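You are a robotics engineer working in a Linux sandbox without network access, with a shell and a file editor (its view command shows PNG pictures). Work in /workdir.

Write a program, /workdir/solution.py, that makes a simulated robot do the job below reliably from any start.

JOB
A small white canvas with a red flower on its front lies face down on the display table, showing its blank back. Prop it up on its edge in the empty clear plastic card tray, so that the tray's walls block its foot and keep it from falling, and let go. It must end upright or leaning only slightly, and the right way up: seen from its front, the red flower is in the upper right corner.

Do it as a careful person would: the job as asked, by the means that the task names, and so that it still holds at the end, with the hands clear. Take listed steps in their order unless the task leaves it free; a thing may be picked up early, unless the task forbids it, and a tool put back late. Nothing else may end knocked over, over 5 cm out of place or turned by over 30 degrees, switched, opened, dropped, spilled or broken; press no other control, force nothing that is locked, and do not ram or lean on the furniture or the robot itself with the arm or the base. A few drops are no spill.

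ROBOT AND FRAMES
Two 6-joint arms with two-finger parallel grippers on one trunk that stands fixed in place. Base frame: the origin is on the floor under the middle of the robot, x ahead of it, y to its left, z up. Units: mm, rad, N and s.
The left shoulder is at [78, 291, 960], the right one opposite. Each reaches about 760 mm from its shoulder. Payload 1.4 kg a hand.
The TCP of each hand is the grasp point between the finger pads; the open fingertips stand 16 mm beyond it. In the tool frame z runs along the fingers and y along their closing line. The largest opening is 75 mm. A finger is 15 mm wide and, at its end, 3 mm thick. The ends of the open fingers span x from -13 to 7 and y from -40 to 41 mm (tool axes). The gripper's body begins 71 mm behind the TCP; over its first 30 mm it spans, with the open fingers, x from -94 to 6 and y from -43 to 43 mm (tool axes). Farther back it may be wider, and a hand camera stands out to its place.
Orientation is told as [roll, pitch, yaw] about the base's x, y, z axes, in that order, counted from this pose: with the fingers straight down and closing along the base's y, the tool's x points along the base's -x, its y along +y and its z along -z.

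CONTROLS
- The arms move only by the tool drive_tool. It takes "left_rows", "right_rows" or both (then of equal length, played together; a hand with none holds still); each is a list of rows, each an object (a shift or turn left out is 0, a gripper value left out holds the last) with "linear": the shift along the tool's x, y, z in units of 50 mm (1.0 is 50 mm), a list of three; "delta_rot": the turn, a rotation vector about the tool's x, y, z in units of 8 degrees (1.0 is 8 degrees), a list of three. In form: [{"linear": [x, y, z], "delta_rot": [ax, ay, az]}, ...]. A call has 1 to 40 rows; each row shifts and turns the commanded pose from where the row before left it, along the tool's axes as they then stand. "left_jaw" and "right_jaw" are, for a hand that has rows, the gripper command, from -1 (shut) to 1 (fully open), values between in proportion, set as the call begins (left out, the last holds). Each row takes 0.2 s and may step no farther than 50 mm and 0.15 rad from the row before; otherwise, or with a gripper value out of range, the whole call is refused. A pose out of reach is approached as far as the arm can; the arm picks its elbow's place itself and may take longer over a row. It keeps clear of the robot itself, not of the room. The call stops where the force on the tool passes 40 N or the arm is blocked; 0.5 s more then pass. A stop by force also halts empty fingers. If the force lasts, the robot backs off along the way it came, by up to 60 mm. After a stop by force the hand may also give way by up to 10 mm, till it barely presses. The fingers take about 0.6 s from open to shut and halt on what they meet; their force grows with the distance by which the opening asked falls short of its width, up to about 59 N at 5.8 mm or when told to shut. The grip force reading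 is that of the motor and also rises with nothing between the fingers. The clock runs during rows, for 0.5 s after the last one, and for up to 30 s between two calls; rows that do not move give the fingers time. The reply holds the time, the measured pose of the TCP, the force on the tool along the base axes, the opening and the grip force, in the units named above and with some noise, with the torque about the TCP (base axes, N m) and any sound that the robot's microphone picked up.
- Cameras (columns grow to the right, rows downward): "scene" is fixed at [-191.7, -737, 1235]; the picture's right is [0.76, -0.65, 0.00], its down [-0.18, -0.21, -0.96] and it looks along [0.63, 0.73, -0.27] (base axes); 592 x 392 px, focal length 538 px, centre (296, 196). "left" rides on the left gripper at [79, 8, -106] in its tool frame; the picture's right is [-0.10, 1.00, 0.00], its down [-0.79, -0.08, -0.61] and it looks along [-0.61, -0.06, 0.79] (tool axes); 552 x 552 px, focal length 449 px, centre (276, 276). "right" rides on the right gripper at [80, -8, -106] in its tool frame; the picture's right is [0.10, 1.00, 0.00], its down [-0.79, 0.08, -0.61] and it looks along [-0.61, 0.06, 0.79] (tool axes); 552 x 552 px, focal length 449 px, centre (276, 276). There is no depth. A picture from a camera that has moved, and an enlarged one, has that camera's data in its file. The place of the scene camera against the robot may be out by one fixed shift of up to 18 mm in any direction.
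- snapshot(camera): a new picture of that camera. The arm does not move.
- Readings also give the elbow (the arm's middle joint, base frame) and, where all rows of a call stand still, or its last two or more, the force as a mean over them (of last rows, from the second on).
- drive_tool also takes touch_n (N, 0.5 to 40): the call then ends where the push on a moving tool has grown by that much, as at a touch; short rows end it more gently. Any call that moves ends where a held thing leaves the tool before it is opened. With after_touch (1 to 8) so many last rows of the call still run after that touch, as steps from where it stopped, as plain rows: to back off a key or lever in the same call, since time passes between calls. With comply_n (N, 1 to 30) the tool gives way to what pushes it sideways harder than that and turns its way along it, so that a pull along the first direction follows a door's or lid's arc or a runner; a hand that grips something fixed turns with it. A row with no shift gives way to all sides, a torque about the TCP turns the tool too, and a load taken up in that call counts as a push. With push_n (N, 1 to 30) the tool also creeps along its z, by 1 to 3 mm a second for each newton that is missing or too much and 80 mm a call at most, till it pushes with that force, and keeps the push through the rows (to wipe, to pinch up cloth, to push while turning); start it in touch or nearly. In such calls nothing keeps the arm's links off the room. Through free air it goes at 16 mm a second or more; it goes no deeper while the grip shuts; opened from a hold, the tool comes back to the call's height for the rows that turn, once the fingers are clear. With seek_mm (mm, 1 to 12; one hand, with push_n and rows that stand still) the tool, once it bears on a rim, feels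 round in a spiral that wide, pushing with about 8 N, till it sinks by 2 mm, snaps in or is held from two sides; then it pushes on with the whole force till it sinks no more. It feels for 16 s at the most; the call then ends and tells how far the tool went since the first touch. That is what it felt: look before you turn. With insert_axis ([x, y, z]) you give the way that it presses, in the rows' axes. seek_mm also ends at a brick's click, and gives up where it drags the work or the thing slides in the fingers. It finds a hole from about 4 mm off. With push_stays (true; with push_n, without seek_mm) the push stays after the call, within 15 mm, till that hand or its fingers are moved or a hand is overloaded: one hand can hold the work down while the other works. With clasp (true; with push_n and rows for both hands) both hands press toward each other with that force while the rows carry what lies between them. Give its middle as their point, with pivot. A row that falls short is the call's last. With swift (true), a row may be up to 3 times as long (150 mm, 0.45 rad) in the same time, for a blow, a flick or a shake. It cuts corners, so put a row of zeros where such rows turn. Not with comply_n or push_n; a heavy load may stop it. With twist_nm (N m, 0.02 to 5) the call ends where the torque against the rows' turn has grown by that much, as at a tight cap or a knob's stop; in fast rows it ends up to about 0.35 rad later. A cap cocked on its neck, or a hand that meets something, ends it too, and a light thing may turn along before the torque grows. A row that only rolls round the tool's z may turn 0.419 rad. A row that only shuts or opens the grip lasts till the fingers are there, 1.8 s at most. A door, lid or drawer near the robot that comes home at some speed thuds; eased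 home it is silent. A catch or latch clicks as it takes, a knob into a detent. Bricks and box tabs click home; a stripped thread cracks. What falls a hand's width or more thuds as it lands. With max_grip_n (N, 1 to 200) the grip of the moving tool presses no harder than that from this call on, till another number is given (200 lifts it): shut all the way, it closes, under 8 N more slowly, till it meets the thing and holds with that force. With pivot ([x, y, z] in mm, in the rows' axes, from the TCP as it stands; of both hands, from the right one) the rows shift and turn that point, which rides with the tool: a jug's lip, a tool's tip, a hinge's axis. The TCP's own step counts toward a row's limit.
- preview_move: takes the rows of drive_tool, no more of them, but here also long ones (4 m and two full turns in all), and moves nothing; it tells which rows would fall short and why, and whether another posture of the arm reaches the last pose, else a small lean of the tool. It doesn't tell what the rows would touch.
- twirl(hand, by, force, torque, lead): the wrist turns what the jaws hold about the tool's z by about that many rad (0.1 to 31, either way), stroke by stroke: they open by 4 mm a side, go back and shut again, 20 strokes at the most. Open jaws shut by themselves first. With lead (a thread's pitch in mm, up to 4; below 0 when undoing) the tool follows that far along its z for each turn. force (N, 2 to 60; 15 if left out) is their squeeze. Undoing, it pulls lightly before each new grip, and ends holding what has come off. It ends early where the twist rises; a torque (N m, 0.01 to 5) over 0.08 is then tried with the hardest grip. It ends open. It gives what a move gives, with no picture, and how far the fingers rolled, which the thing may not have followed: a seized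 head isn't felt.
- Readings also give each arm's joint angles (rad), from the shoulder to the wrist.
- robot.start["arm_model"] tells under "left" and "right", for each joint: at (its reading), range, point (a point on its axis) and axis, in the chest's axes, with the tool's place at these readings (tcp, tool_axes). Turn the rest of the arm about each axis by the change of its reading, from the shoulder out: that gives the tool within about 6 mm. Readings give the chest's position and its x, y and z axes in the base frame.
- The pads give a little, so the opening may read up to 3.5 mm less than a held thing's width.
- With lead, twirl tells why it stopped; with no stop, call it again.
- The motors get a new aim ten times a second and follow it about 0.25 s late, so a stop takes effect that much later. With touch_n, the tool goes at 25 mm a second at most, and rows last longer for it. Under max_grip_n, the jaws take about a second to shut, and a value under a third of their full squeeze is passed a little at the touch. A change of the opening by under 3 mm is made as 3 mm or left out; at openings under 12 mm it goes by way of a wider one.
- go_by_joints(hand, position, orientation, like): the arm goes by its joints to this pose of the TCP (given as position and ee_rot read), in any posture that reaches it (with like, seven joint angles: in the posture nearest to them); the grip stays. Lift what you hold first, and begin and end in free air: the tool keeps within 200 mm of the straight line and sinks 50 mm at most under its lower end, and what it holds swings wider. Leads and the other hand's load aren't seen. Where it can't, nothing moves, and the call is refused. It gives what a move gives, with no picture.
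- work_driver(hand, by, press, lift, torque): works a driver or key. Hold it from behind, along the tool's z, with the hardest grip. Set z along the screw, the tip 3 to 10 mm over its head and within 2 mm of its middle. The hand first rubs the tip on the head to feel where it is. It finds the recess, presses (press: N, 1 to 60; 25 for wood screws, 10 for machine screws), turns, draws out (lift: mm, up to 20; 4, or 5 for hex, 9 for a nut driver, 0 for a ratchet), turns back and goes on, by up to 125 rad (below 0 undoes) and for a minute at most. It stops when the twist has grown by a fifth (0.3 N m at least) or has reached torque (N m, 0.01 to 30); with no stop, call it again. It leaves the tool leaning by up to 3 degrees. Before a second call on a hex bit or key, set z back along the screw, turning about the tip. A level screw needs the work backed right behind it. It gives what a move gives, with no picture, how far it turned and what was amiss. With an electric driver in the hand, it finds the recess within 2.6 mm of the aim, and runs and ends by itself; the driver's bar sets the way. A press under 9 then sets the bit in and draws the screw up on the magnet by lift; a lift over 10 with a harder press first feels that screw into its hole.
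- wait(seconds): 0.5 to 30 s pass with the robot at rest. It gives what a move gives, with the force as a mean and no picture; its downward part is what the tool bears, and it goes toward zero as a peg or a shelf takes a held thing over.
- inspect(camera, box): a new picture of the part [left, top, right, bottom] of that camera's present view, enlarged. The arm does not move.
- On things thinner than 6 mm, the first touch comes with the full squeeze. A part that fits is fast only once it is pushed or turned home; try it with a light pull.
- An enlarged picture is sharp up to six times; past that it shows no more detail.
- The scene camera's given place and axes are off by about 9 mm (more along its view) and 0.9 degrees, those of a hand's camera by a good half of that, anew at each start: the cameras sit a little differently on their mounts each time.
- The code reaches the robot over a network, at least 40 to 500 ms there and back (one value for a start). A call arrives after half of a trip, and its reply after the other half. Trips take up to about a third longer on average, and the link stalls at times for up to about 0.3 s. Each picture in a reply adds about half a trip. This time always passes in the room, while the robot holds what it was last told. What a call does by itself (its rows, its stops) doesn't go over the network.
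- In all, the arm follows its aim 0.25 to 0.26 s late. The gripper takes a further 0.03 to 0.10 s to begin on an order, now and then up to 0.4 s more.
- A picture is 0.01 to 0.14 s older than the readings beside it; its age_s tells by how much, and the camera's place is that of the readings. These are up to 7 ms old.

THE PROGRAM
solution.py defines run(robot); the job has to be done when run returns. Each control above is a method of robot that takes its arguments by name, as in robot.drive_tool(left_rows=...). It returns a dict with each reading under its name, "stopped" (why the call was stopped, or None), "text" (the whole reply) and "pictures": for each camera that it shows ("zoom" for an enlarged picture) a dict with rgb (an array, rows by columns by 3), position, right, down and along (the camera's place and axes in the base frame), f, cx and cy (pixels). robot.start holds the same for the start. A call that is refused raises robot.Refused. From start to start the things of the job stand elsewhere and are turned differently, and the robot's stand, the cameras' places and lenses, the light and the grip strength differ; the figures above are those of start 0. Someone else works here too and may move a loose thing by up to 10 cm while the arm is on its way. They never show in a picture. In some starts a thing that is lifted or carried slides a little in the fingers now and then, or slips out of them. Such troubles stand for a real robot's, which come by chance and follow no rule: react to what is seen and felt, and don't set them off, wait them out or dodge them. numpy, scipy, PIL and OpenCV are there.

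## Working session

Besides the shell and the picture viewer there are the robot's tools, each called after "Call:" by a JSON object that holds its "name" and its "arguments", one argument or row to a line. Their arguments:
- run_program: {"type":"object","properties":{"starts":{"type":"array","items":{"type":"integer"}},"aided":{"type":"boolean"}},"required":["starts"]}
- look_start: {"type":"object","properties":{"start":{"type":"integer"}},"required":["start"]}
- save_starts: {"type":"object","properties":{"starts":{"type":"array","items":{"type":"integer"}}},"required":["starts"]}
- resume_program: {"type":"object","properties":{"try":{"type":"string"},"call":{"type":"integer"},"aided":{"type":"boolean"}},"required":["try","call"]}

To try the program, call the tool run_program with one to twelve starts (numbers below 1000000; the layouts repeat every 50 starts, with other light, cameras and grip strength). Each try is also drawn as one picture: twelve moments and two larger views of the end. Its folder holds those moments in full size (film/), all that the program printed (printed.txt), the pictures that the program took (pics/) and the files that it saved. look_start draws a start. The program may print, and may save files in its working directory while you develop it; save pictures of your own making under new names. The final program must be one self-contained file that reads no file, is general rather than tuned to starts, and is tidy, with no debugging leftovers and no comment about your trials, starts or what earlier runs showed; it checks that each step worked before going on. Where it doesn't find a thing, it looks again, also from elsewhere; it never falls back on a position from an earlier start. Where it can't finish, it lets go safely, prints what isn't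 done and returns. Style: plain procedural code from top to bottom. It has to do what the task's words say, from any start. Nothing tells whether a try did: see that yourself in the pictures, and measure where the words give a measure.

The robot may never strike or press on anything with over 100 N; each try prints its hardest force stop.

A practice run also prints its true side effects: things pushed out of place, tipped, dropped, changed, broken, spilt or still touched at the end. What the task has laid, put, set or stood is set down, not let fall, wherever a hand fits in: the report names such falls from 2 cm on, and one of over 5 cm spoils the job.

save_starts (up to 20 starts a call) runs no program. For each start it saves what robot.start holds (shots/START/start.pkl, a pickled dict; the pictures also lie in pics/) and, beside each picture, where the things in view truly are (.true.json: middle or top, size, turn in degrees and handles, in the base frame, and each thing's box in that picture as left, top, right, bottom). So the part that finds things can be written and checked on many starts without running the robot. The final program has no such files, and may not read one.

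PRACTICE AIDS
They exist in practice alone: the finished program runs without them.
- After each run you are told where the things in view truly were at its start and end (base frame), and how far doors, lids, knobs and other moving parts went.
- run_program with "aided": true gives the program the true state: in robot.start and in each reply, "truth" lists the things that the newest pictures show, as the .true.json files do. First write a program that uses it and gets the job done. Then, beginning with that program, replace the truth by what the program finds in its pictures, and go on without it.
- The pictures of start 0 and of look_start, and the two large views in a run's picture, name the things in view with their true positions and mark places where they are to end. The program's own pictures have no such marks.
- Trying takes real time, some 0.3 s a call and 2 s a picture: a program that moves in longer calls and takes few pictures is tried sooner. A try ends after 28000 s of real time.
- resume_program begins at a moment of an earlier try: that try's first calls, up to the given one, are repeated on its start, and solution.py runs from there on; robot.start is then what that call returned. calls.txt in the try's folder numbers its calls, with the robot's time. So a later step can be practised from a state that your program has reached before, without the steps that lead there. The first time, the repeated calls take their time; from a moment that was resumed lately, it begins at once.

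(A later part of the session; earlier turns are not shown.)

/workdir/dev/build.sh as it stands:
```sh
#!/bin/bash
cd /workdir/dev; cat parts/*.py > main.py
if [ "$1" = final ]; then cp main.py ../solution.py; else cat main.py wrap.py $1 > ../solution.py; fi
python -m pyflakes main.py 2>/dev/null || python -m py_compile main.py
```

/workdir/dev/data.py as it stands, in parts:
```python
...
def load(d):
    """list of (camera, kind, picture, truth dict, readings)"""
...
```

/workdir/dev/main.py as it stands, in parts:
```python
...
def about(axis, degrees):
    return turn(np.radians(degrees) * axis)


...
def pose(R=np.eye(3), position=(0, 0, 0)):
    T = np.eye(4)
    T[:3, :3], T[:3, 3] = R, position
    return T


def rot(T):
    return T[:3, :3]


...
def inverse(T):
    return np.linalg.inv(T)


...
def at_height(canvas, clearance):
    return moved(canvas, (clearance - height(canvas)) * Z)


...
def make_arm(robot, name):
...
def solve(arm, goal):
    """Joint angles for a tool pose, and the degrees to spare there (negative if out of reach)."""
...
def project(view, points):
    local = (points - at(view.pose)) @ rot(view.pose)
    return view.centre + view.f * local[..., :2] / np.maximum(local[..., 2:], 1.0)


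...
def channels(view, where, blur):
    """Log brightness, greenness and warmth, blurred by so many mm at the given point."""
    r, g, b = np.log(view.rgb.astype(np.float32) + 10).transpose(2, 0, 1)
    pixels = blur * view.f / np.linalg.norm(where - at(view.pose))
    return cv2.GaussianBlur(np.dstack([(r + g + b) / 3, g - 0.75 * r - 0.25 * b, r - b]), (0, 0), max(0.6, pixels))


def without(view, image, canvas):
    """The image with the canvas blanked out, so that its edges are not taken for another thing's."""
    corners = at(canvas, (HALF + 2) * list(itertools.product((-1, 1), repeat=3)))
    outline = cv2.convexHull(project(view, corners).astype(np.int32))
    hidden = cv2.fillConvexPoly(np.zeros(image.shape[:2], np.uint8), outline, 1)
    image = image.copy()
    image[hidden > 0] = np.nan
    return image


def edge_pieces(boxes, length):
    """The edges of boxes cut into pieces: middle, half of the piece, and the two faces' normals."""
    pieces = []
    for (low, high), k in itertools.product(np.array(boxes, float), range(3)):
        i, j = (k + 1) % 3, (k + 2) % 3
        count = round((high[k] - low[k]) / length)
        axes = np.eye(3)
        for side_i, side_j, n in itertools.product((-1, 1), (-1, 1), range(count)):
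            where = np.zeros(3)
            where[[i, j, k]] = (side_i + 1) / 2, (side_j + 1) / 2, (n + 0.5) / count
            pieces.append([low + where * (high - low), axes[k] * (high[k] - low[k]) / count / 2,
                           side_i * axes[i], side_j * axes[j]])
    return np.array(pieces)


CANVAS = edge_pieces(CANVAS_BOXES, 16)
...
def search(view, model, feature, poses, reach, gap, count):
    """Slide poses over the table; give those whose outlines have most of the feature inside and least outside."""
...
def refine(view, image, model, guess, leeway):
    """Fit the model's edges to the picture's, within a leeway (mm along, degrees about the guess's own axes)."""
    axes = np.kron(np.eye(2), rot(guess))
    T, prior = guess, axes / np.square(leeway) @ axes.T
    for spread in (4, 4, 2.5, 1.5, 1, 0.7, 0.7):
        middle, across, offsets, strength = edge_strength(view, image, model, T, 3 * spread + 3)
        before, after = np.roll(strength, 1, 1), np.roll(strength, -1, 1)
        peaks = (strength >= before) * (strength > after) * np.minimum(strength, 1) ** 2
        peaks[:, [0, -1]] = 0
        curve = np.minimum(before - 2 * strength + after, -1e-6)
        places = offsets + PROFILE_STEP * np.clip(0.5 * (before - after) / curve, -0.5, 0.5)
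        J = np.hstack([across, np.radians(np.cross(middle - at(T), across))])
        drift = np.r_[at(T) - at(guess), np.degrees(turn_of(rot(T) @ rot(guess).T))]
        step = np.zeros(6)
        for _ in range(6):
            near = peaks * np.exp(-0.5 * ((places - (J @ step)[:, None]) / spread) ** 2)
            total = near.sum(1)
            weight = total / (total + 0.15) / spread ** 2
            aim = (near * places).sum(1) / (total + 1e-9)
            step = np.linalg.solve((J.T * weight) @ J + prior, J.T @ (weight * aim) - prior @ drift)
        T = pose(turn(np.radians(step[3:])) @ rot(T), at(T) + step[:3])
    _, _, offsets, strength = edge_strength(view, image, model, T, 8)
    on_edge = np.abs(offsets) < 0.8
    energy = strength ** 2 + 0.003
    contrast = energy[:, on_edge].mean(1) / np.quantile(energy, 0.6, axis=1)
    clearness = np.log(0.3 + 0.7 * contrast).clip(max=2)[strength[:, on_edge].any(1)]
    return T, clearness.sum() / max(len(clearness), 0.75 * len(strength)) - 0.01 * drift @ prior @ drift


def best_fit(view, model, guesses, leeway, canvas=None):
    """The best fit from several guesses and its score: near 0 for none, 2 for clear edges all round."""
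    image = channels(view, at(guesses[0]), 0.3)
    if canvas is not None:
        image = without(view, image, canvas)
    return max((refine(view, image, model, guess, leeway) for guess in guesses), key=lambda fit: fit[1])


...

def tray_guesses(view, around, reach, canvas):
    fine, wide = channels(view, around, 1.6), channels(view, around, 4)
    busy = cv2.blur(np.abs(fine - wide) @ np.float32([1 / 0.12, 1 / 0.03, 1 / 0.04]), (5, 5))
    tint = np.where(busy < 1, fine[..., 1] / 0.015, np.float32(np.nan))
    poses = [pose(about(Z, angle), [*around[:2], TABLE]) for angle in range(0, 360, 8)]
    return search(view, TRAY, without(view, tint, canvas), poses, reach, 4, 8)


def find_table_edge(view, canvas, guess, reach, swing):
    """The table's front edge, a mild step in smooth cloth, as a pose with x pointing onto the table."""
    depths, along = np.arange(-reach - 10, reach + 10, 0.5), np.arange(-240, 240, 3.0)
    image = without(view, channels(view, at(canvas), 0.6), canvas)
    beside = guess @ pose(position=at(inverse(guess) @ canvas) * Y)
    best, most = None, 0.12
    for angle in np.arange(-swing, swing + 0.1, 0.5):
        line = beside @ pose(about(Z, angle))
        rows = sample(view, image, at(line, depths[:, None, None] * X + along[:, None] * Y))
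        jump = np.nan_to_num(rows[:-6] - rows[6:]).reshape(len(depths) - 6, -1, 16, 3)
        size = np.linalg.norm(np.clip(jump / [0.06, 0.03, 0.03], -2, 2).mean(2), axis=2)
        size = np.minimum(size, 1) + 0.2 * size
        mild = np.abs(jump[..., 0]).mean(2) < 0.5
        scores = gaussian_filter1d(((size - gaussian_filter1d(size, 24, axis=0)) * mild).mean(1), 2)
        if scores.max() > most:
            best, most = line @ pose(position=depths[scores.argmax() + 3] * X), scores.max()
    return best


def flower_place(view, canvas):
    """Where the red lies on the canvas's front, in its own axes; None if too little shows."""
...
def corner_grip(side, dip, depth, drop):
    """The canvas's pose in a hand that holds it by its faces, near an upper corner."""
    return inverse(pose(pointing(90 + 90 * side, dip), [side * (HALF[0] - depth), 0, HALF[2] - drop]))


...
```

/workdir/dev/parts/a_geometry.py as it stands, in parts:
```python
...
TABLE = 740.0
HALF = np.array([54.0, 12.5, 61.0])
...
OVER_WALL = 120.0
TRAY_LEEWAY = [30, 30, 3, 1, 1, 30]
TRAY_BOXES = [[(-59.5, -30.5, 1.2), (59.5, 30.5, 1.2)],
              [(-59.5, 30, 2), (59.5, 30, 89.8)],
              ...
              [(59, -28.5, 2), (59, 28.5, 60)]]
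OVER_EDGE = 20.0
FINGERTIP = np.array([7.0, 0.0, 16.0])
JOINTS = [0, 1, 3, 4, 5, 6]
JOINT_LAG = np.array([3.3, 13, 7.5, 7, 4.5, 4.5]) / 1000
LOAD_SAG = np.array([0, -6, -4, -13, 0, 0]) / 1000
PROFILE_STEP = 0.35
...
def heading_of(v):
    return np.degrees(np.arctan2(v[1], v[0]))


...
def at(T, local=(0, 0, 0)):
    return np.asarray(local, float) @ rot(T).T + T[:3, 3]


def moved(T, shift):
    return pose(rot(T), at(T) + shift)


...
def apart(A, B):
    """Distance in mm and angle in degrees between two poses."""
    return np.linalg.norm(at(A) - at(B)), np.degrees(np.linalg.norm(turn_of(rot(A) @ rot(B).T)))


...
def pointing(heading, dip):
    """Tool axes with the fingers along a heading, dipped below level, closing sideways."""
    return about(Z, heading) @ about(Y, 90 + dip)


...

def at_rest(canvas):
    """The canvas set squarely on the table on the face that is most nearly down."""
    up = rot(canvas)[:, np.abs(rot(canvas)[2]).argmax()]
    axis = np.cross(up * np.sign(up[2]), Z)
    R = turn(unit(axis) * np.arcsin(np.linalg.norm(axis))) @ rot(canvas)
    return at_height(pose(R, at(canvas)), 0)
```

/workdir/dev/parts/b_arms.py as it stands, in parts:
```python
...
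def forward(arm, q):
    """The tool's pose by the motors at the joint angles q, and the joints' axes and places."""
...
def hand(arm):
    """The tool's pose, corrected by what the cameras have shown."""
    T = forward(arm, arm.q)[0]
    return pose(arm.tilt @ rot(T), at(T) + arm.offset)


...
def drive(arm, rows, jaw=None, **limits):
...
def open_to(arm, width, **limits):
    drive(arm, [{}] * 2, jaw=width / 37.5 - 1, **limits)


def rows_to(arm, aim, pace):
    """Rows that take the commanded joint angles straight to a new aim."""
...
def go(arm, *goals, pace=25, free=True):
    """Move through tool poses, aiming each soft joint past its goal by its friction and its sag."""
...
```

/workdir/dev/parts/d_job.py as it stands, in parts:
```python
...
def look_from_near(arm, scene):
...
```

```bash
cd /workdir/dev; cat > cross.py <<'E'
from main import *; import pickle,time; from lays import LAY
np.set_printoptions(precision=0,suppress=True,linewidth=200)
st=pickle.load(open('/workdir/shots/1/start.pkl','rb'))
for name in ('right','left'):
  arm=make_arm(SimpleNamespace(start=st),name)
  for s in (5,11,28):
    c,t,yaw=LAY[s]; tray=pose(about(Z,yaw),t)
    for side in (-1,1):       # -1: hand comes from -Y
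      for lean in (0,8,15):
        o=f'{name} {s} from{"-+"[side>0]}Y lean{lean}:'
        for dip in (10,25,40,55,70,85,100):
            best=-99
            for y in (-8,0,8):
                R=about(Z,yaw+y)@about(X,-lean); G=at_height(pose(R,t+20*R[:,2]-5*rot(tray)[:,1]),2.5)
                g=corner_grip(side,dip,30,20)
                best=max(best,min(solve(arm,G@inverse(g))[1],solve(arm,at_height(G,75)@inverse(g))[1]))
            o+=f' {dip}:{best:4.0f}'
        print(o)
E
python cross.py
```

```text
right 5 from-Y lean0: 10:  12 25: -21 40: -68 55: -80 70: -91 85: -99 100: -99
right 5 from-Y lean8: 10:  15 25:  10 40:  -2 55: -60 70: -74 85: -84 100: -88
right 5 from-Y lean15: 10:  16 25:  16 40:  12 55:   5 70: -54 85: -65 100: -73
right 5 from+Y lean0: 10: -99 25: -99 40: -99 55: -99 70: -99 85: -99 100: -88
right 5 from+Y lean8: 10: -99 25: -99 40: -99 55: -96 70: -89 85: -83 100: -69
right 5 from+Y lean15: 10: -99 25: -99 40: -93 55: -81 70: -72 85: -63 100: -37
right 11 from-Y lean0: 10: -38 25: -73 40: -81 55: -89 70: -97 85: -99 100: -99
right 11 from-Y lean8: 10:   1 25: -23 40: -62 55: -71 70: -81 85: -87 100: -89
right 11 from-Y lean15: 10:  10 25:   7 40:   3 55: -28 70: -62 85: -69 100: -73
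right 11 from+Y lean0: 10: -99 25: -99 40: -99 55: -99 70: -99 85: -99 100: -94
right 11 from+Y lean8: 10: -99 25: -99 40: -98 55: -94 70: -90 85: -87 100: -77
right 11 from+Y lean15: 10: -99 25: -98 40: -85 55: -78 70: -73 85: -68 100: -53
right 28 from-Y lean0: 10:   8 25: -29 40: -65 55: -76 70: -86 85: -95 100: -96
right 28 from-Y lean8: 10:  12 25:   8 40:  -9 55: -54 70: -67 85: -76 100: -80
right 28 from-Y lean15: 10:  12 25:  15 40:  12 55:   6 70: -30 85: -55 100: -63
right 28 from+Y lean0: 10: -99 25: -99 40: -99 55: -99 70: -99 85: -94 100: -83
right 28 from+Y lean8: 10: -99 25: -99 40: -94 55: -87 70: -81 85: -76 100: -62
right 28 from+Y lean15: 10: -99 25: -98 40: -81 55: -70 70: -61 85: -51 100: -29
left 5 from-Y lean0: 10: -99 25: -99 40: -99 55: -99 70: -99 85: -99 100: -99
left 5 from-Y lean8: 10: -99 25: -99 40: -99 55: -99 70: -99 85: -99 100: -99
left 5 from-Y lean15: 10: -99 25: -99 40: -99 55: -99 70: -99 85: -99 100: -99
left 5 from+Y lean0: 10: -32 25: -66 40: -99 55: -99 70: -99 85: -99 100: -99
left 5 from+Y lean8: 10:   5 25: -14 40: -99 55: -99 70: -99 85: -99 100: -99
left 5 from+Y lean15: 10:  10 25:  -0 40: -41 55: -99 70: -99 85: -99 100: -99
left 11 from-Y lean0: 10: -99 25: -99 40: -99 55: -99 70: -99 85: -99 100: -99
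left 11 from-Y lean8: 10: -99 25: -99 40: -99 55: -99 70: -99 85: -99 100: -99
left 11 from-Y lean15: 10: -99 25: -99 40: -99 55: -99 70: -99 85: -99 100: -99
left 11 from+Y lean0: 10: -31 25: -99 40: -99 55: -99 70: -99 85: -99 100: -99
left 11 from+Y lean8: 10: -41 25: -89 40: -99 55: -99 70: -99 85: -99 100: -99
left 11 from+Y lean15: 10:  -6 25: -46 40: -99 55: -99 70: -99 85: -99 100: -99
left 28 from-Y lean0: 10: -99 25: -99 40: -99 55: -99 70: -99 85: -99 100: -99
left 28 from-Y lean8: 10: -99 25: -99 40: -99 55: -99 70: -99 85: -99 100: -99
left 28 from-Y lean15: 10: -99 25: -99 40: -99 55: -99 70: -99 85: -99 100: -99
left 28 from+Y lean0: 10:   7 25: -17 40: -99 55: -99 70: -99 85: -99 100: -99
left 28 from+Y lean8: 10:  12 25:   0 40: -81 55: -99 70: -99 85: -99 100: -99
left 28 from+Y lean15: 10:  15 25:   9 40:  -7 55: -99 70: -99 85: -99 100: -99
```

```bash
cd /workdir/dev; cat x2.py | head -40; echo ------; cat x1.py | head -30; head -30 ../runs/022_start17/calls.txt
```

```text
def _run(robot):
    left, right = make_arm(robot, 'left'), make_arm(robot, 'right')
    go(left,pose(pointing(0,70),[380,360,1000]))
    open_to(right,0,max_grip_n=10)
    R=pointing(0,0)@about(Z,-90)
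    tip=lambda x,z,R=R: pose(R,np.array([x,-30,z])-R@[0,0,16])
    go(right,tip(560,900),tip(560,800))
    Rd=pointing(0,20)@about(Z,-90)
    settle(right,tip(620,770,Rd)); go(right,tip(620,725,Rd),pace=5,free=False); print('top',at(hand(right),[0,0,16]))
    go(right,tip(620,770,Rd),tip(560,770))
    for z in (735,728,720,712,700,680):
        settle(right,tip(560,z)); go(right,tip(615,z),pace=6,free=False); print(z,at(hand(right),[0,0,16]))
        go(right,tip(560,z))
------

def _run(robot):
    rng=np.random.default_rng(1)
    left, right = make_arm(robot, 'left'), make_arm(robot, 'right')
    D=[]
    def raw(arm,aim,n=1,still=1):
        path=[forward(arm,a)[0] for a in np.linspace(arm.aim,aim,n+1)]
        steps=[inverse(A)@B for A,B in zip(path,path[1:])]
        rows=[{'linear': (at(s) / 50).tolist(), 'delta_rot': (turn_of(rot(s)) / np.radians(8)).tolist()} for s in steps]
        q0,a0=arm.q,arm.aim
        drive(arm,rows+[{}]*still); arm.aim=aim
        D.append((arm.name,n,a0,q0,aim,arm.q))
    for arm,P in ((right,pose(pointing(0,25),[560,-60,950])),(right,pose(pointing(10,0)@about(Z,-90),[470,80,800])),(right,pose(pointing(0,25),[690,-40,960]))):
        c=solve(arm,P)[0]; raw(arm,c,20); raw(arm,c,1)
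        for k in range(3):
            for s in (1,-1):
                for i in range(6): raw(arm,arm.aim+s*np.array([3,7,7,7,4,4])/1000*[1,1,-1,1,1,1]*(1+k),1+k)
        for k in range(12): raw(arm,c+rng.uniform(-.06,.06,6),int(rng.integers(2,7)))
    _pk.dump(D,open('D.pkl','wb'))
1 2.6 s drive_tool
2 4.8 s drive_tool
3 4.9 s snapshot
4 8.6 s inspect
5 11.7 s drive_tool
6 17.3 s drive_tool
7 17.4 s snapshot
8 23.5 s drive_tool
9 26.5 s drive_tool
10 28.3 s drive_tool
11 29.7 s drive_tool
12 31.1 s drive_tool
13 32.5 s drive_tool
14 33.9 s drive_tool
15 36.7 s drive_tool
16 39.3 s drive_tool
17 40.7 s drive_tool
18 43.3 s drive_tool
19 43.4 s snapshot
20 46.1 s drive_tool
21 46.2 s snapshot
22 50.1 s drive_tool
23 53.5 s drive_tool
24 55.4 s drive_tool
25 56.6 s drive_tool
26 59.8 s drive_tool
27 61.0 s drive_tool
28 62.2 s drive_tool
29 64.8 s drive_tool
30 64.8 s snapshot
```

```bash
cd /workdir/dev; cat > x3.py <<'E'

def _run(robot):
    left, right = make_arm(robot, 'left'), make_arm(robot, 'right')
    scene=SimpleNamespace(canvas=at_rest(pose(about(X,-90),[643,31,752])),edge=pose(position=[600,0,TABLE]))
    look_from_near(left,scene)
    open_to(left,0,max_grip_n=10)
    for dip,press,off in ((35,25,0),(35,40,0),(20,30,10),(50,30,-20),(35,60,10)):
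        R=pointing(0,dip); c=_TR['C']['centre']
        top=at(scene.canvas)+[c[0]-643+off,0,12.5]
        T=pose(R,top-R@FINGERTIP)
        try:
            go(left,moved(T,25*Z))
            go(left,moved(T,-press*Z),pace=8,free=False); r=robot.wait(seconds=0.5); print(dip,press,'force',r['left_wrist_force'],at(hand(left),FINGERTIP)-top,_TR['C']['centre'])
            left.q=solve(left,moved(T,-press*Z))[0]
            go(left,moved(T,-press*Z-20*X),pace=5,free=False); r=robot.wait(seconds=0.5); print('   ',r['left_wrist_force'],at(hand(left),FINGERTIP)-top,_TR['C']['centre'])
            go(left,moved(hand(left),25*Z),free=False)
        except Setback as e: print(e)
        if _TR['C']['centre'][0]<615: break
E
./build.sh x3.py
```

```text
(no output)
```

Call:
{"name": "run_program", "arguments": {
  "starts": [4],
  "aided": true
}}

```text
start 4: the program ran to its end; ended at 64 s after 33 calls; force stops 0; side effects: none; picture: runs/023_start4/film.png
truly, at the start (base frame, mm): red flower canvas middle [643.0, 31.0, 752.0], turned 180.0 degrees; right card tray top [666.0, -102.0, 742.0], turned 145.0 degrees; right acrylic card tray middle [666.0, -102.0, 785.0], turned 145.0 degrees; contact card bundle middle [661.0, -239.0, 773.0], turned -104.0 degrees; black loop flower middle [664.0, -363.0, 836.0], turned -89.0 degrees; business card stand middle [661.0, -239.0, 760.0], turned -104.0 degrees; picture sign middle [714.0, -252.0, 826.0], turned -104.0 degrees
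truly, at the end (base frame, mm): red flower canvas middle [654.0, 26.0, 752.0], turned -180.0 degrees; right card tray top [666.0, -102.0, 742.0], turned 145.0 degrees; right acrylic card tray middle [666.0, -102.0, 785.0], turned 145.0 degrees; wire easel middle [759.0, 201.0, 834.0], turned -95.0 degrees; workshop flyer pad middle [743.0, 202.0, 887.0], turned -95.0 degrees; clipboard middle [747.0, 202.0, 889.0], turned -95.0 degrees; contact card bundle middle [661.0, -239.0, 773.0], turned -104.0 degrees; business card stand middle [661.0, -239.0, 760.0], turned -104.0 degrees; picture sign middle [714.0, -252.0, 826.0], turned -104.0 degrees; ribbed blue vase middle [900.0, -106.0, 863.0], turned -90.0 degrees; slim clear vase middle [1010.0, 41.0, 797.0], turned -90.0 degrees; yellow daisy sprig middle [998.0, 55.0, 897.0], turned -89.0 degrees; white dahlia bouquet middle [888.0, -86.0, 988.0], turned -90.0 degrees; black loop flower middle [664.0, -363.0, 836.0], turned -89.0 degrees; gold-necked bottle middle [826.0, -386.0, 869.0], turned -90.0 degrees
35 25 force [-3.3, 2.9, 4.5] [15.2 -6.8  2.7] [643.0, 31.0, 752.0]
    [4.9, -3.2, 1.2] [-2.4 -7.3  3.9] [643.0, 31.0, 752.0]
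35 40 force [-4.8, 2.8, 6.5] [ 21.3 -12.7   2.2] [643.0, 30.0, 752.0]
    [4.0, -1.8, 2.4] [  4.1 -10.5   3.3] [643.0, 30.0, 752.0]
20 30 force [-2.1, 2.0, 4.9] [14.2 -8.1  4.3] [643.0, 30.0, 752.0]
    [4.3, -2.0, 0.7] [-4.2 -6.5  4.8] [643.0, 30.0, 752.0]
50 30 force [-3.0, 0.7, 7.3] [13.  -6.8  0.8] [654.0, 26.0, 752.0]
    [4.9, -2.1, 2.8] [  2.1 -10.1   1.9] [654.0, 26.0, 752.0]
35 60 force [-4.8, 1.8, 6.7] [ 32.5 -14.8   2.7] [654.0, 26.0, 752.0]
    [4.2, -1.7, 5.0] [ 14.3 -16.1   3.1] [654.0, 26.0, 752.0]
```

```bash
cd /workdir/dev; cat > x3.py <<'E'

SOFT=np.array([10,10,10,54,54,54])/1e6
def _run(robot):
    left, right = make_arm(robot, 'left'), make_arm(robot, 'right')
    scene=SimpleNamespace(canvas=at_rest(pose(about(X,-90),[643,31,752])),edge=pose(position=[600,0,TABLE]))
    look_from_near(left,scene)
    open_to(left,0,max_grip_n=10)
    for dip,k,off in ((55,4,-25),(50,7,-25),(45,7,-20),(40,10,-15),(35,12,-10),(45,12,-10)):
        R=pointing(-20,dip); c=_TR['C']['centre']
        top=at(scene.canvas)+[c[0]-643+off,c[1]-31,12.5]
        T=pose(R,top-R@FINGERTIP)
        try:
            go(left,moved(T,25*Z),moved(T,10*Z))
            keep=left.sag.copy()
            go(left,T,pace=8,free=False)
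            _,axes,points=forward(left,left.q)
            left.sag=keep-k*SOFT*np.cross(axes,top-points)[:,2]
            left.aim0=left.aim.copy(); drive(left,rows_to(left,left.aim+left.sag-keep,10)+[{}])
            r=robot.wait(seconds=0.5); print(dip,k,'force',r['left_wrist_force'],at(hand(left),FINGERTIP)-top,_TR['C']['centre'],(left.sag-keep)*1000)
            go(left,moved(hand(left),-12*X),pace=5,free=False); r=robot.wait(seconds=0.5); print('   ',r['left_wrist_force'],at(hand(left),FINGERTIP)-top,_TR['C']['centre'],_TR['C']['yaw'])
            drive(left,rows_to(left,left.aim-left.sag+keep,10)+[{}]); left.sag=keep
            go(left,moved(hand(left),25*Z),free=False)
        except Setback as e: print(e)
        if _TR['C']['centre'][0]<618:
            R=pointing(0,35); c=_TR['C']['centre']; T=pose(R,at(scene.canvas)+[c[0]-643-65,c[1]-31,2]-R@FINGERTIP)
            go(left,moved(T,50*Z),T); go(left,moved(T,50*X),pace=6,free=False); go(left,moved(T,50*Z))
E
./build.sh x3.py
```

```text
(no output)
```

Call:
{"name": "run_program", "arguments": {
  "starts": [4],
  "aided": true
}}

```text
start 4: the program ran to its end; ended at 75 s after 41 calls; force stops 0; side effects: none; picture: runs/024_start4/film.png
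truly, at the start (base frame, mm): red flower canvas middle [643.0, 31.0, 752.0], turned 180.0 degrees; right card tray top [666.0, -102.0, 742.0], turned 145.0 degrees; right acrylic card tray middle [666.0, -102.0, 785.0], turned 145.0 degrees; contact card bundle middle [661.0, -239.0, 773.0], turned -104.0 degrees; black loop flower middle [664.0, -363.0, 836.0], turned -89.0 degrees; business card stand middle [661.0, -239.0, 760.0], turned -104.0 degrees; picture sign middle [714.0, -252.0, 826.0], turned -104.0 degrees
truly, at the end (base frame, mm): red flower canvas middle [644.0, 30.0, 752.0], turned 180.0 degrees; right card tray top [666.0, -102.0, 742.0], turned 145.0 degrees; right acrylic card tray middle [666.0, -102.0, 785.0], turned 145.0 degrees; wire easel middle [759.0, 201.0, 834.0], turned -95.0 degrees; workshop flyer pad middle [743.0, 202.0, 887.0], turned -95.0 degrees; clipboard middle [747.0, 202.0, 889.0], turned -95.0 degrees; contact card bundle middle [661.0, -239.0, 773.0], turned -104.0 degrees; business card stand middle [661.0, -239.0, 760.0], turned -104.0 degrees; picture sign middle [714.0, -252.0, 826.0], turned -104.0 degrees; ribbed blue vase middle [900.0, -106.0, 863.0], turned -90.0 degrees; slim clear vase middle [1010.0, 41.0, 797.0], turned -90.0 degrees; yellow daisy sprig middle [998.0, 55.0, 897.0], turned -89.0 degrees; black loop flower middle [664.0, -363.0, 836.0], turned -89.0 degrees; white dahlia bouquet middle [888.0, -86.0, 988.0], turned -90.0 degrees; wire flower middle [630.0, 466.0, 771.0], turned -102.0 degrees
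55 4 force [4.6, -2.7, 5.5] [ 2.4 -1.7  0.8] [643.0, 31.0, 752.0] [ 0.  24.2 14.5 25.1 -1.1 -0.1]
    [7.4, -3.3, 0.4] [-0.9 -4.6  2.2] [642.0, 31.0, 752.0] 180.0
50 7 force [-1.2, 0.2, 6.5] [ 0.5 -1.8  0.5] [642.0, 31.0, 752.0] [ 0.  42.2 26.  51.6 -2.5 -0.1]
    [7.2, -2.4, 3.4] [-1.9 -4.5  2.3] [641.0, 31.0, 752.0] 180.0
45 7 force [-1.9, 0.5, 8.8] [ 0.7 -0.9  0.9] [641.0, 31.0, 752.0] [ 0.  42.5 26.7 58.7 -2.4 -0.6]
    [4.5, -1.8, 4.3] [-6.3 -1.4  2.3] [642.0, 31.0, 752.0] 180.0
40 10 force [-1.2, 0.7, 8.9] [ 4.3 -1.4  0.7] [642.0, 31.0, 752.0] [ 0.  61.2 38.8 92.9 -4.  -0.3]
    [3.9, -1.4, 5.1] [-2.9 -1.8  0.8] [642.0, 31.0, 752.0] 180.0
stopped in row 12 (left hand): the arm was blocked (hand on something outside); the commanded pose is now the measured one
stopped in row 12 (left hand): the arm was blocked (hand on something outside); the commanded pose is now the measured one
```

```bash
cd /workdir/dev; sed -i 's/for dip,k,off in .*:/for dip,k,off in ((60,4,-20),(55,4,-10),(50,5,-5),(45,5,0),(70,4,-20)):/; s/moved(hand(left),-12\*X)/moved(hand(left),-30*X)/' x3.py; ./build.sh x3.py
```

```text
(no output)
```

Call:
{"name": "run_program", "arguments": {
  "starts": [4],
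  "aided": true
}}

```text
start 4: the program ran to its end; ended at 50 s after 27 calls; force stops 0; side effects: none; picture: runs/025_start4/film.png
truly, at the start (base frame, mm): red flower canvas middle [643.0, 31.0, 752.0], turned 180.0 degrees; right card tray top [666.0, -102.0, 742.0], turned 145.0 degrees; right acrylic card tray middle [666.0, -102.0, 785.0], turned 145.0 degrees; contact card bundle middle [661.0, -239.0, 773.0], turned -104.0 degrees; black loop flower middle [664.0, -363.0, 836.0], turned -89.0 degrees; business card stand middle [661.0, -239.0, 760.0], turned -104.0 degrees; picture sign middle [714.0, -252.0, 826.0], turned -104.0 degrees
truly, at the end (base frame, mm): red flower canvas middle [620.0, 34.0, 752.0], turned 178.0 degrees; right acrylic card tray middle [666.0, -102.0, 785.0], turned 145.0 degrees; wire easel middle [759.0, 201.0, 834.0], turned -95.0 degrees; workshop flyer pad middle [743.0, 202.0, 887.0], turned -95.0 degrees; clipboard middle [746.0, 202.0, 889.0], turned -95.0 degrees; contact card bundle middle [661.0, -239.0, 773.0], turned -104.0 degrees; business card stand middle [661.0, -239.0, 760.0], turned -104.0 degrees; picture sign middle [714.0, -252.0, 826.0], turned -104.0 degrees; ribbed blue vase middle [900.0, -106.0, 863.0], turned -90.0 degrees; black loop flower middle [664.0, -363.0, 836.0], turned -89.0 degrees; white dahlia bouquet middle [888.0, -86.0, 988.0], turned -90.0 degrees; slim clear vase middle [1010.0, 41.0, 797.0], turned -90.0 degrees; yellow daisy sprig middle [998.0, 55.0, 897.0], turned -89.0 degrees; wire flower middle [630.0, 466.0, 771.0], turned -102.0 degrees
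a pose is out of reach of the left arm
55 4 force [-7.9, 4.0, 5.7] [ 0.2  0.2 -0.1] [643.0, 31.0, 752.0] [ 0.  24.7 14.7 25.4 -0.9 -0.2]
    [7.1, -2.9, 0.5] [-20.1   0.9   1.5] [634.0, 32.0, 752.0] 179.0
50 5 force [0.2, -0.4, 6.5] [-0.1 -2.4  0.5] [634.0, 32.0, 752.0] [ 0.  30.7 18.8 36.8 -1.8  0. ]
    [7.2, -2.2, 2.2] [-20.1  -1.5   2.5] [621.0, 34.0, 752.0] 178.0
45 5 force [0.9, -0.8, 5.7] [ 2.9 -0.3  2. ] [620.0, 34.0, 752.0] [ 0.  30.2 19.  42.  -1.7 -0.4]
    [4.7, -1.9, 2.5] [-22.8  -0.2   2.5] [620.0, 34.0, 752.0] 178.0
a pose is out of reach of the left arm
```

```bash
cd /workdir/dev; cp -r parts parts_v2; python - <<'E'
import re
p='parts/a_geometry.py'; s=open(p).read()
s=s.replace("TRAY_LEEWAY = [30, 30, 3, 1, 1, 30]\n","")
s=s.replace("OVER_EDGE = 20.0\n","""OVER_EDGE = 20.0
HAND_HULL = [(x, side * y, z) for side in (-1, 1) for xs, y, z in (((-15, 9), 17, 18), ((-96, 10), 45, -71), ((-96, 10), 45, -200))
             for x in xs]
CANVAS_HULL = (HALF + 2) * list(itertools.product((-1, 1), repeat=3))
""")
s=s.replace('''def at_rest(canvas):''','''def lies(canvas):
    return abs(canvas[2, 1]) > 0.7


def at_rest(canvas):''')
open(p,'w').write(s)

p='parts/c_vision.py'; s=open(p).read()
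a=s.index('def without('); b=s.index('def edge_pieces')
s=s[:a]+'''def without(view, image, corners):
    """The image with a body blanked out, so that its edges are not taken for another thing's."""
    outline = cv2.convexHull(project(view, corners).astype(np.int32))
    hidden = cv2.fillConvexPoly(np.zeros(image.shape[:2], np.uint8), outline, 1)
    image = image.copy()
    image[hidden > 0] = np.nan
    return image


'''+s[b:]
s=s.replace('''(mm along, degrees about the guess's own axes)."""
    axes = np.kron(np.eye(2), rot(guess))''','''(mm, then degrees: along the guess, across it, up)."""
    axes = np.kron(np.eye(2), about(Z, heading_of(rot(guess)[:, 0])))''')
s=s.replace("0.75 * len(strength)","0.6 * len(strength)")
a=s.index('def best_fit('); b=s.index('def tray_guesses')
s=s[:a]+'''def best_fit(view, model, guesses, leeway, hidden=None):
    """The best fit from several guesses and its score: near 0 for none, 2 for clear edges all round."""
    image = channels(view, at(guesses[0]), 0.3)
    if hidden is not None:
        image = without(view, image, hidden)
    return max((refine(view, image, model, guess, leeway) for guess in guesses), key=lambda fit: fit[1])


def find_canvas(view, around, reach, lying):
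    """The best fit of a canvas that lies, or stands, within reach of a point, and its score."""
    image = channels(view, around, 2.8)
    pale = (image[..., 0] + 0.5 * image[..., 2]) / 0.25
    poses = [at_rest(pose(about(Z, angle) @ about(X, -90 * lying), around)) for angle in range(-88, 90, 8)]
    guesses = search(view, CANVAS, pale, poses, reach, 7, 6)
    guesses += [at_rest(guess @ pose(about(Y, 90))) for guess in guesses]
    return best_fit(view, CANVAS, guesses, [50, 50, 25, 4, 4, 30])


'''+s[b:]
s=s.replace("without(view, tint, canvas)","without(view, tint, at(canvas, CANVAS_HULL))")
s=s.replace("without(view, channels(view, at(canvas), 0.6), canvas)","without(view, channels(view, at(canvas), 0.6), at(canvas, CANVAS_HULL))")
s=s.rstrip('\n')+'''


def alike(canvas, model):
    """Of the four poses in which the canvas has the same outline, the one nearest to a given one."""
    poses = [canvas] + [canvas @ pose(about(axis, 180)) for axis in (X, Y, Z)]
    return min(poses, key=lambda T: apart(T, model)[1])


def shown_front(view, canvas):
    """The canvas's pose as its flower shows it, if the face toward the camera is the front."""
    if rot(canvas)[:, 1] @ (at(view.pose) - at(canvas)) < 0:
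        canvas = canvas @ pose(about(Z, 180))
    flower = flower_place(view, canvas)
    return None if flower is None else canvas @ pose(about(Y, 180 * (flower[2] < 0)))
'''
open(p,'w').write(s)
E
cat > t9.py <<'E'
# standing-canvas search on logged pictures
import pickle,sys,glob,time
from main import *
np.set_printoptions(precision=1,suppress=True,linewidth=200)
L=pickle.load(open('/workdir/runs/022_start16/log.pkl','rb'))
seen=set()
for e in L:
    if e[0]=='fit' and e[2]=='C' and e[1]>=60 and e[1] not in seen:
        seen.add(e[1]); v=e[3]
        o=f'{e[1]} cam {at(v.pose)} truth {e[6]["C"]["centre"]} y{e[6]["C"]["yaw"]} t{e[6]["C"]["tilt"]}'
        for lying in (True,False):
            T,s=find_canvas(v,np.array([630,-35,740.]),220,lying); o+=f' | {at(T)} hx{heading_of(rot(T)[:,0]):.0f} {rot(T)[2]} s{s:.2f}'
        print(o, shown_front(v,T) is not None)
E
cat parts/[abc]*.py > main.py; python t9.py
```

```text
73 cam [ 377.9 -177.3 1084.6] truth [653.0, 94.0, 801.0] y-177.0 t0 | [ 828.  -164.2  742. ] hx-84 [-0.1 -1.  -0. ] s0.95 | [662.7 103.7 795. ] hx5 [-0. -0.  1.] s1.75 False
76 cam [ 401.3  125.7 1081. ] truth [653.0, 94.0, 801.0] y-177.0 t0 | [ 591.8 -283.6  717.4] hx9 [ 0.2 -1.   0.2] s0.99 | [658.   71.9 809.8] hx6 [-0.  -0.1  1. ] s1.69 True
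79 cam [ 342.7 -201.9 1084.1] truth [653.0, 94.0, 801.0] y-177.0 t0 | [695.6 134.6 765.9] hx-41 [ 0. -1. -0.] s0.91 | [659.8 107.2 795.5] hx5 [-0. -0.  1.] s1.80 False
82 cam [ 342.4  151.7 1083.9] truth [653.0, 94.0, 801.0] y-177.0 t0 | [753.8 184.  745.9] hx89 [-0.  -1.  -0.1] s0.86 | [660.1  81.8 805.2] hx6 [-0.  -0.1  1. ] s1.55 True
88 cam [ 378.2 -178.9 1082.6] truth [653.0, 94.0, 801.0] y-177.0 t0 | [ 829.4 -164.   741.3] hx-83 [-0.1 -1.  -0. ] s1.00 | [662.6 103.3 794.9] hx5 [-0. -0.  1.] s1.74 False
91 cam [ 393.3  129.1 1080.4] truth [653.0, 94.0, 801.0] y-177.0 t0 | [ 565.7 -180.3  735.3] hx11 [ 0.2 -1.   0.2] s0.74 | [658.1  76.8 806.3] hx-150 [-1.  -0.  -0.1] s1.69 True
94 cam [ 345.2 -199.2 1085.5] truth [653.0, 94.0, 801.0] y-177.0 t0 | [704.9 141.5 758.9] hx-41 [-0. -1. -0.] s0.88 | [661.7 105.6 796.6] hx5 [-0. -0.  1.] s1.79 False
97 cam [ 345.1  147.3 1087.3] truth [653.0, 94.0, 801.0] y-177.0 t0 | [755.6 187.4 742.5] hx-86 [-0.  -1.   0.1] s1.03 | [660.   81.1 805.1] hx6 [-0.  -0.1  1. ] s1.62 True
```

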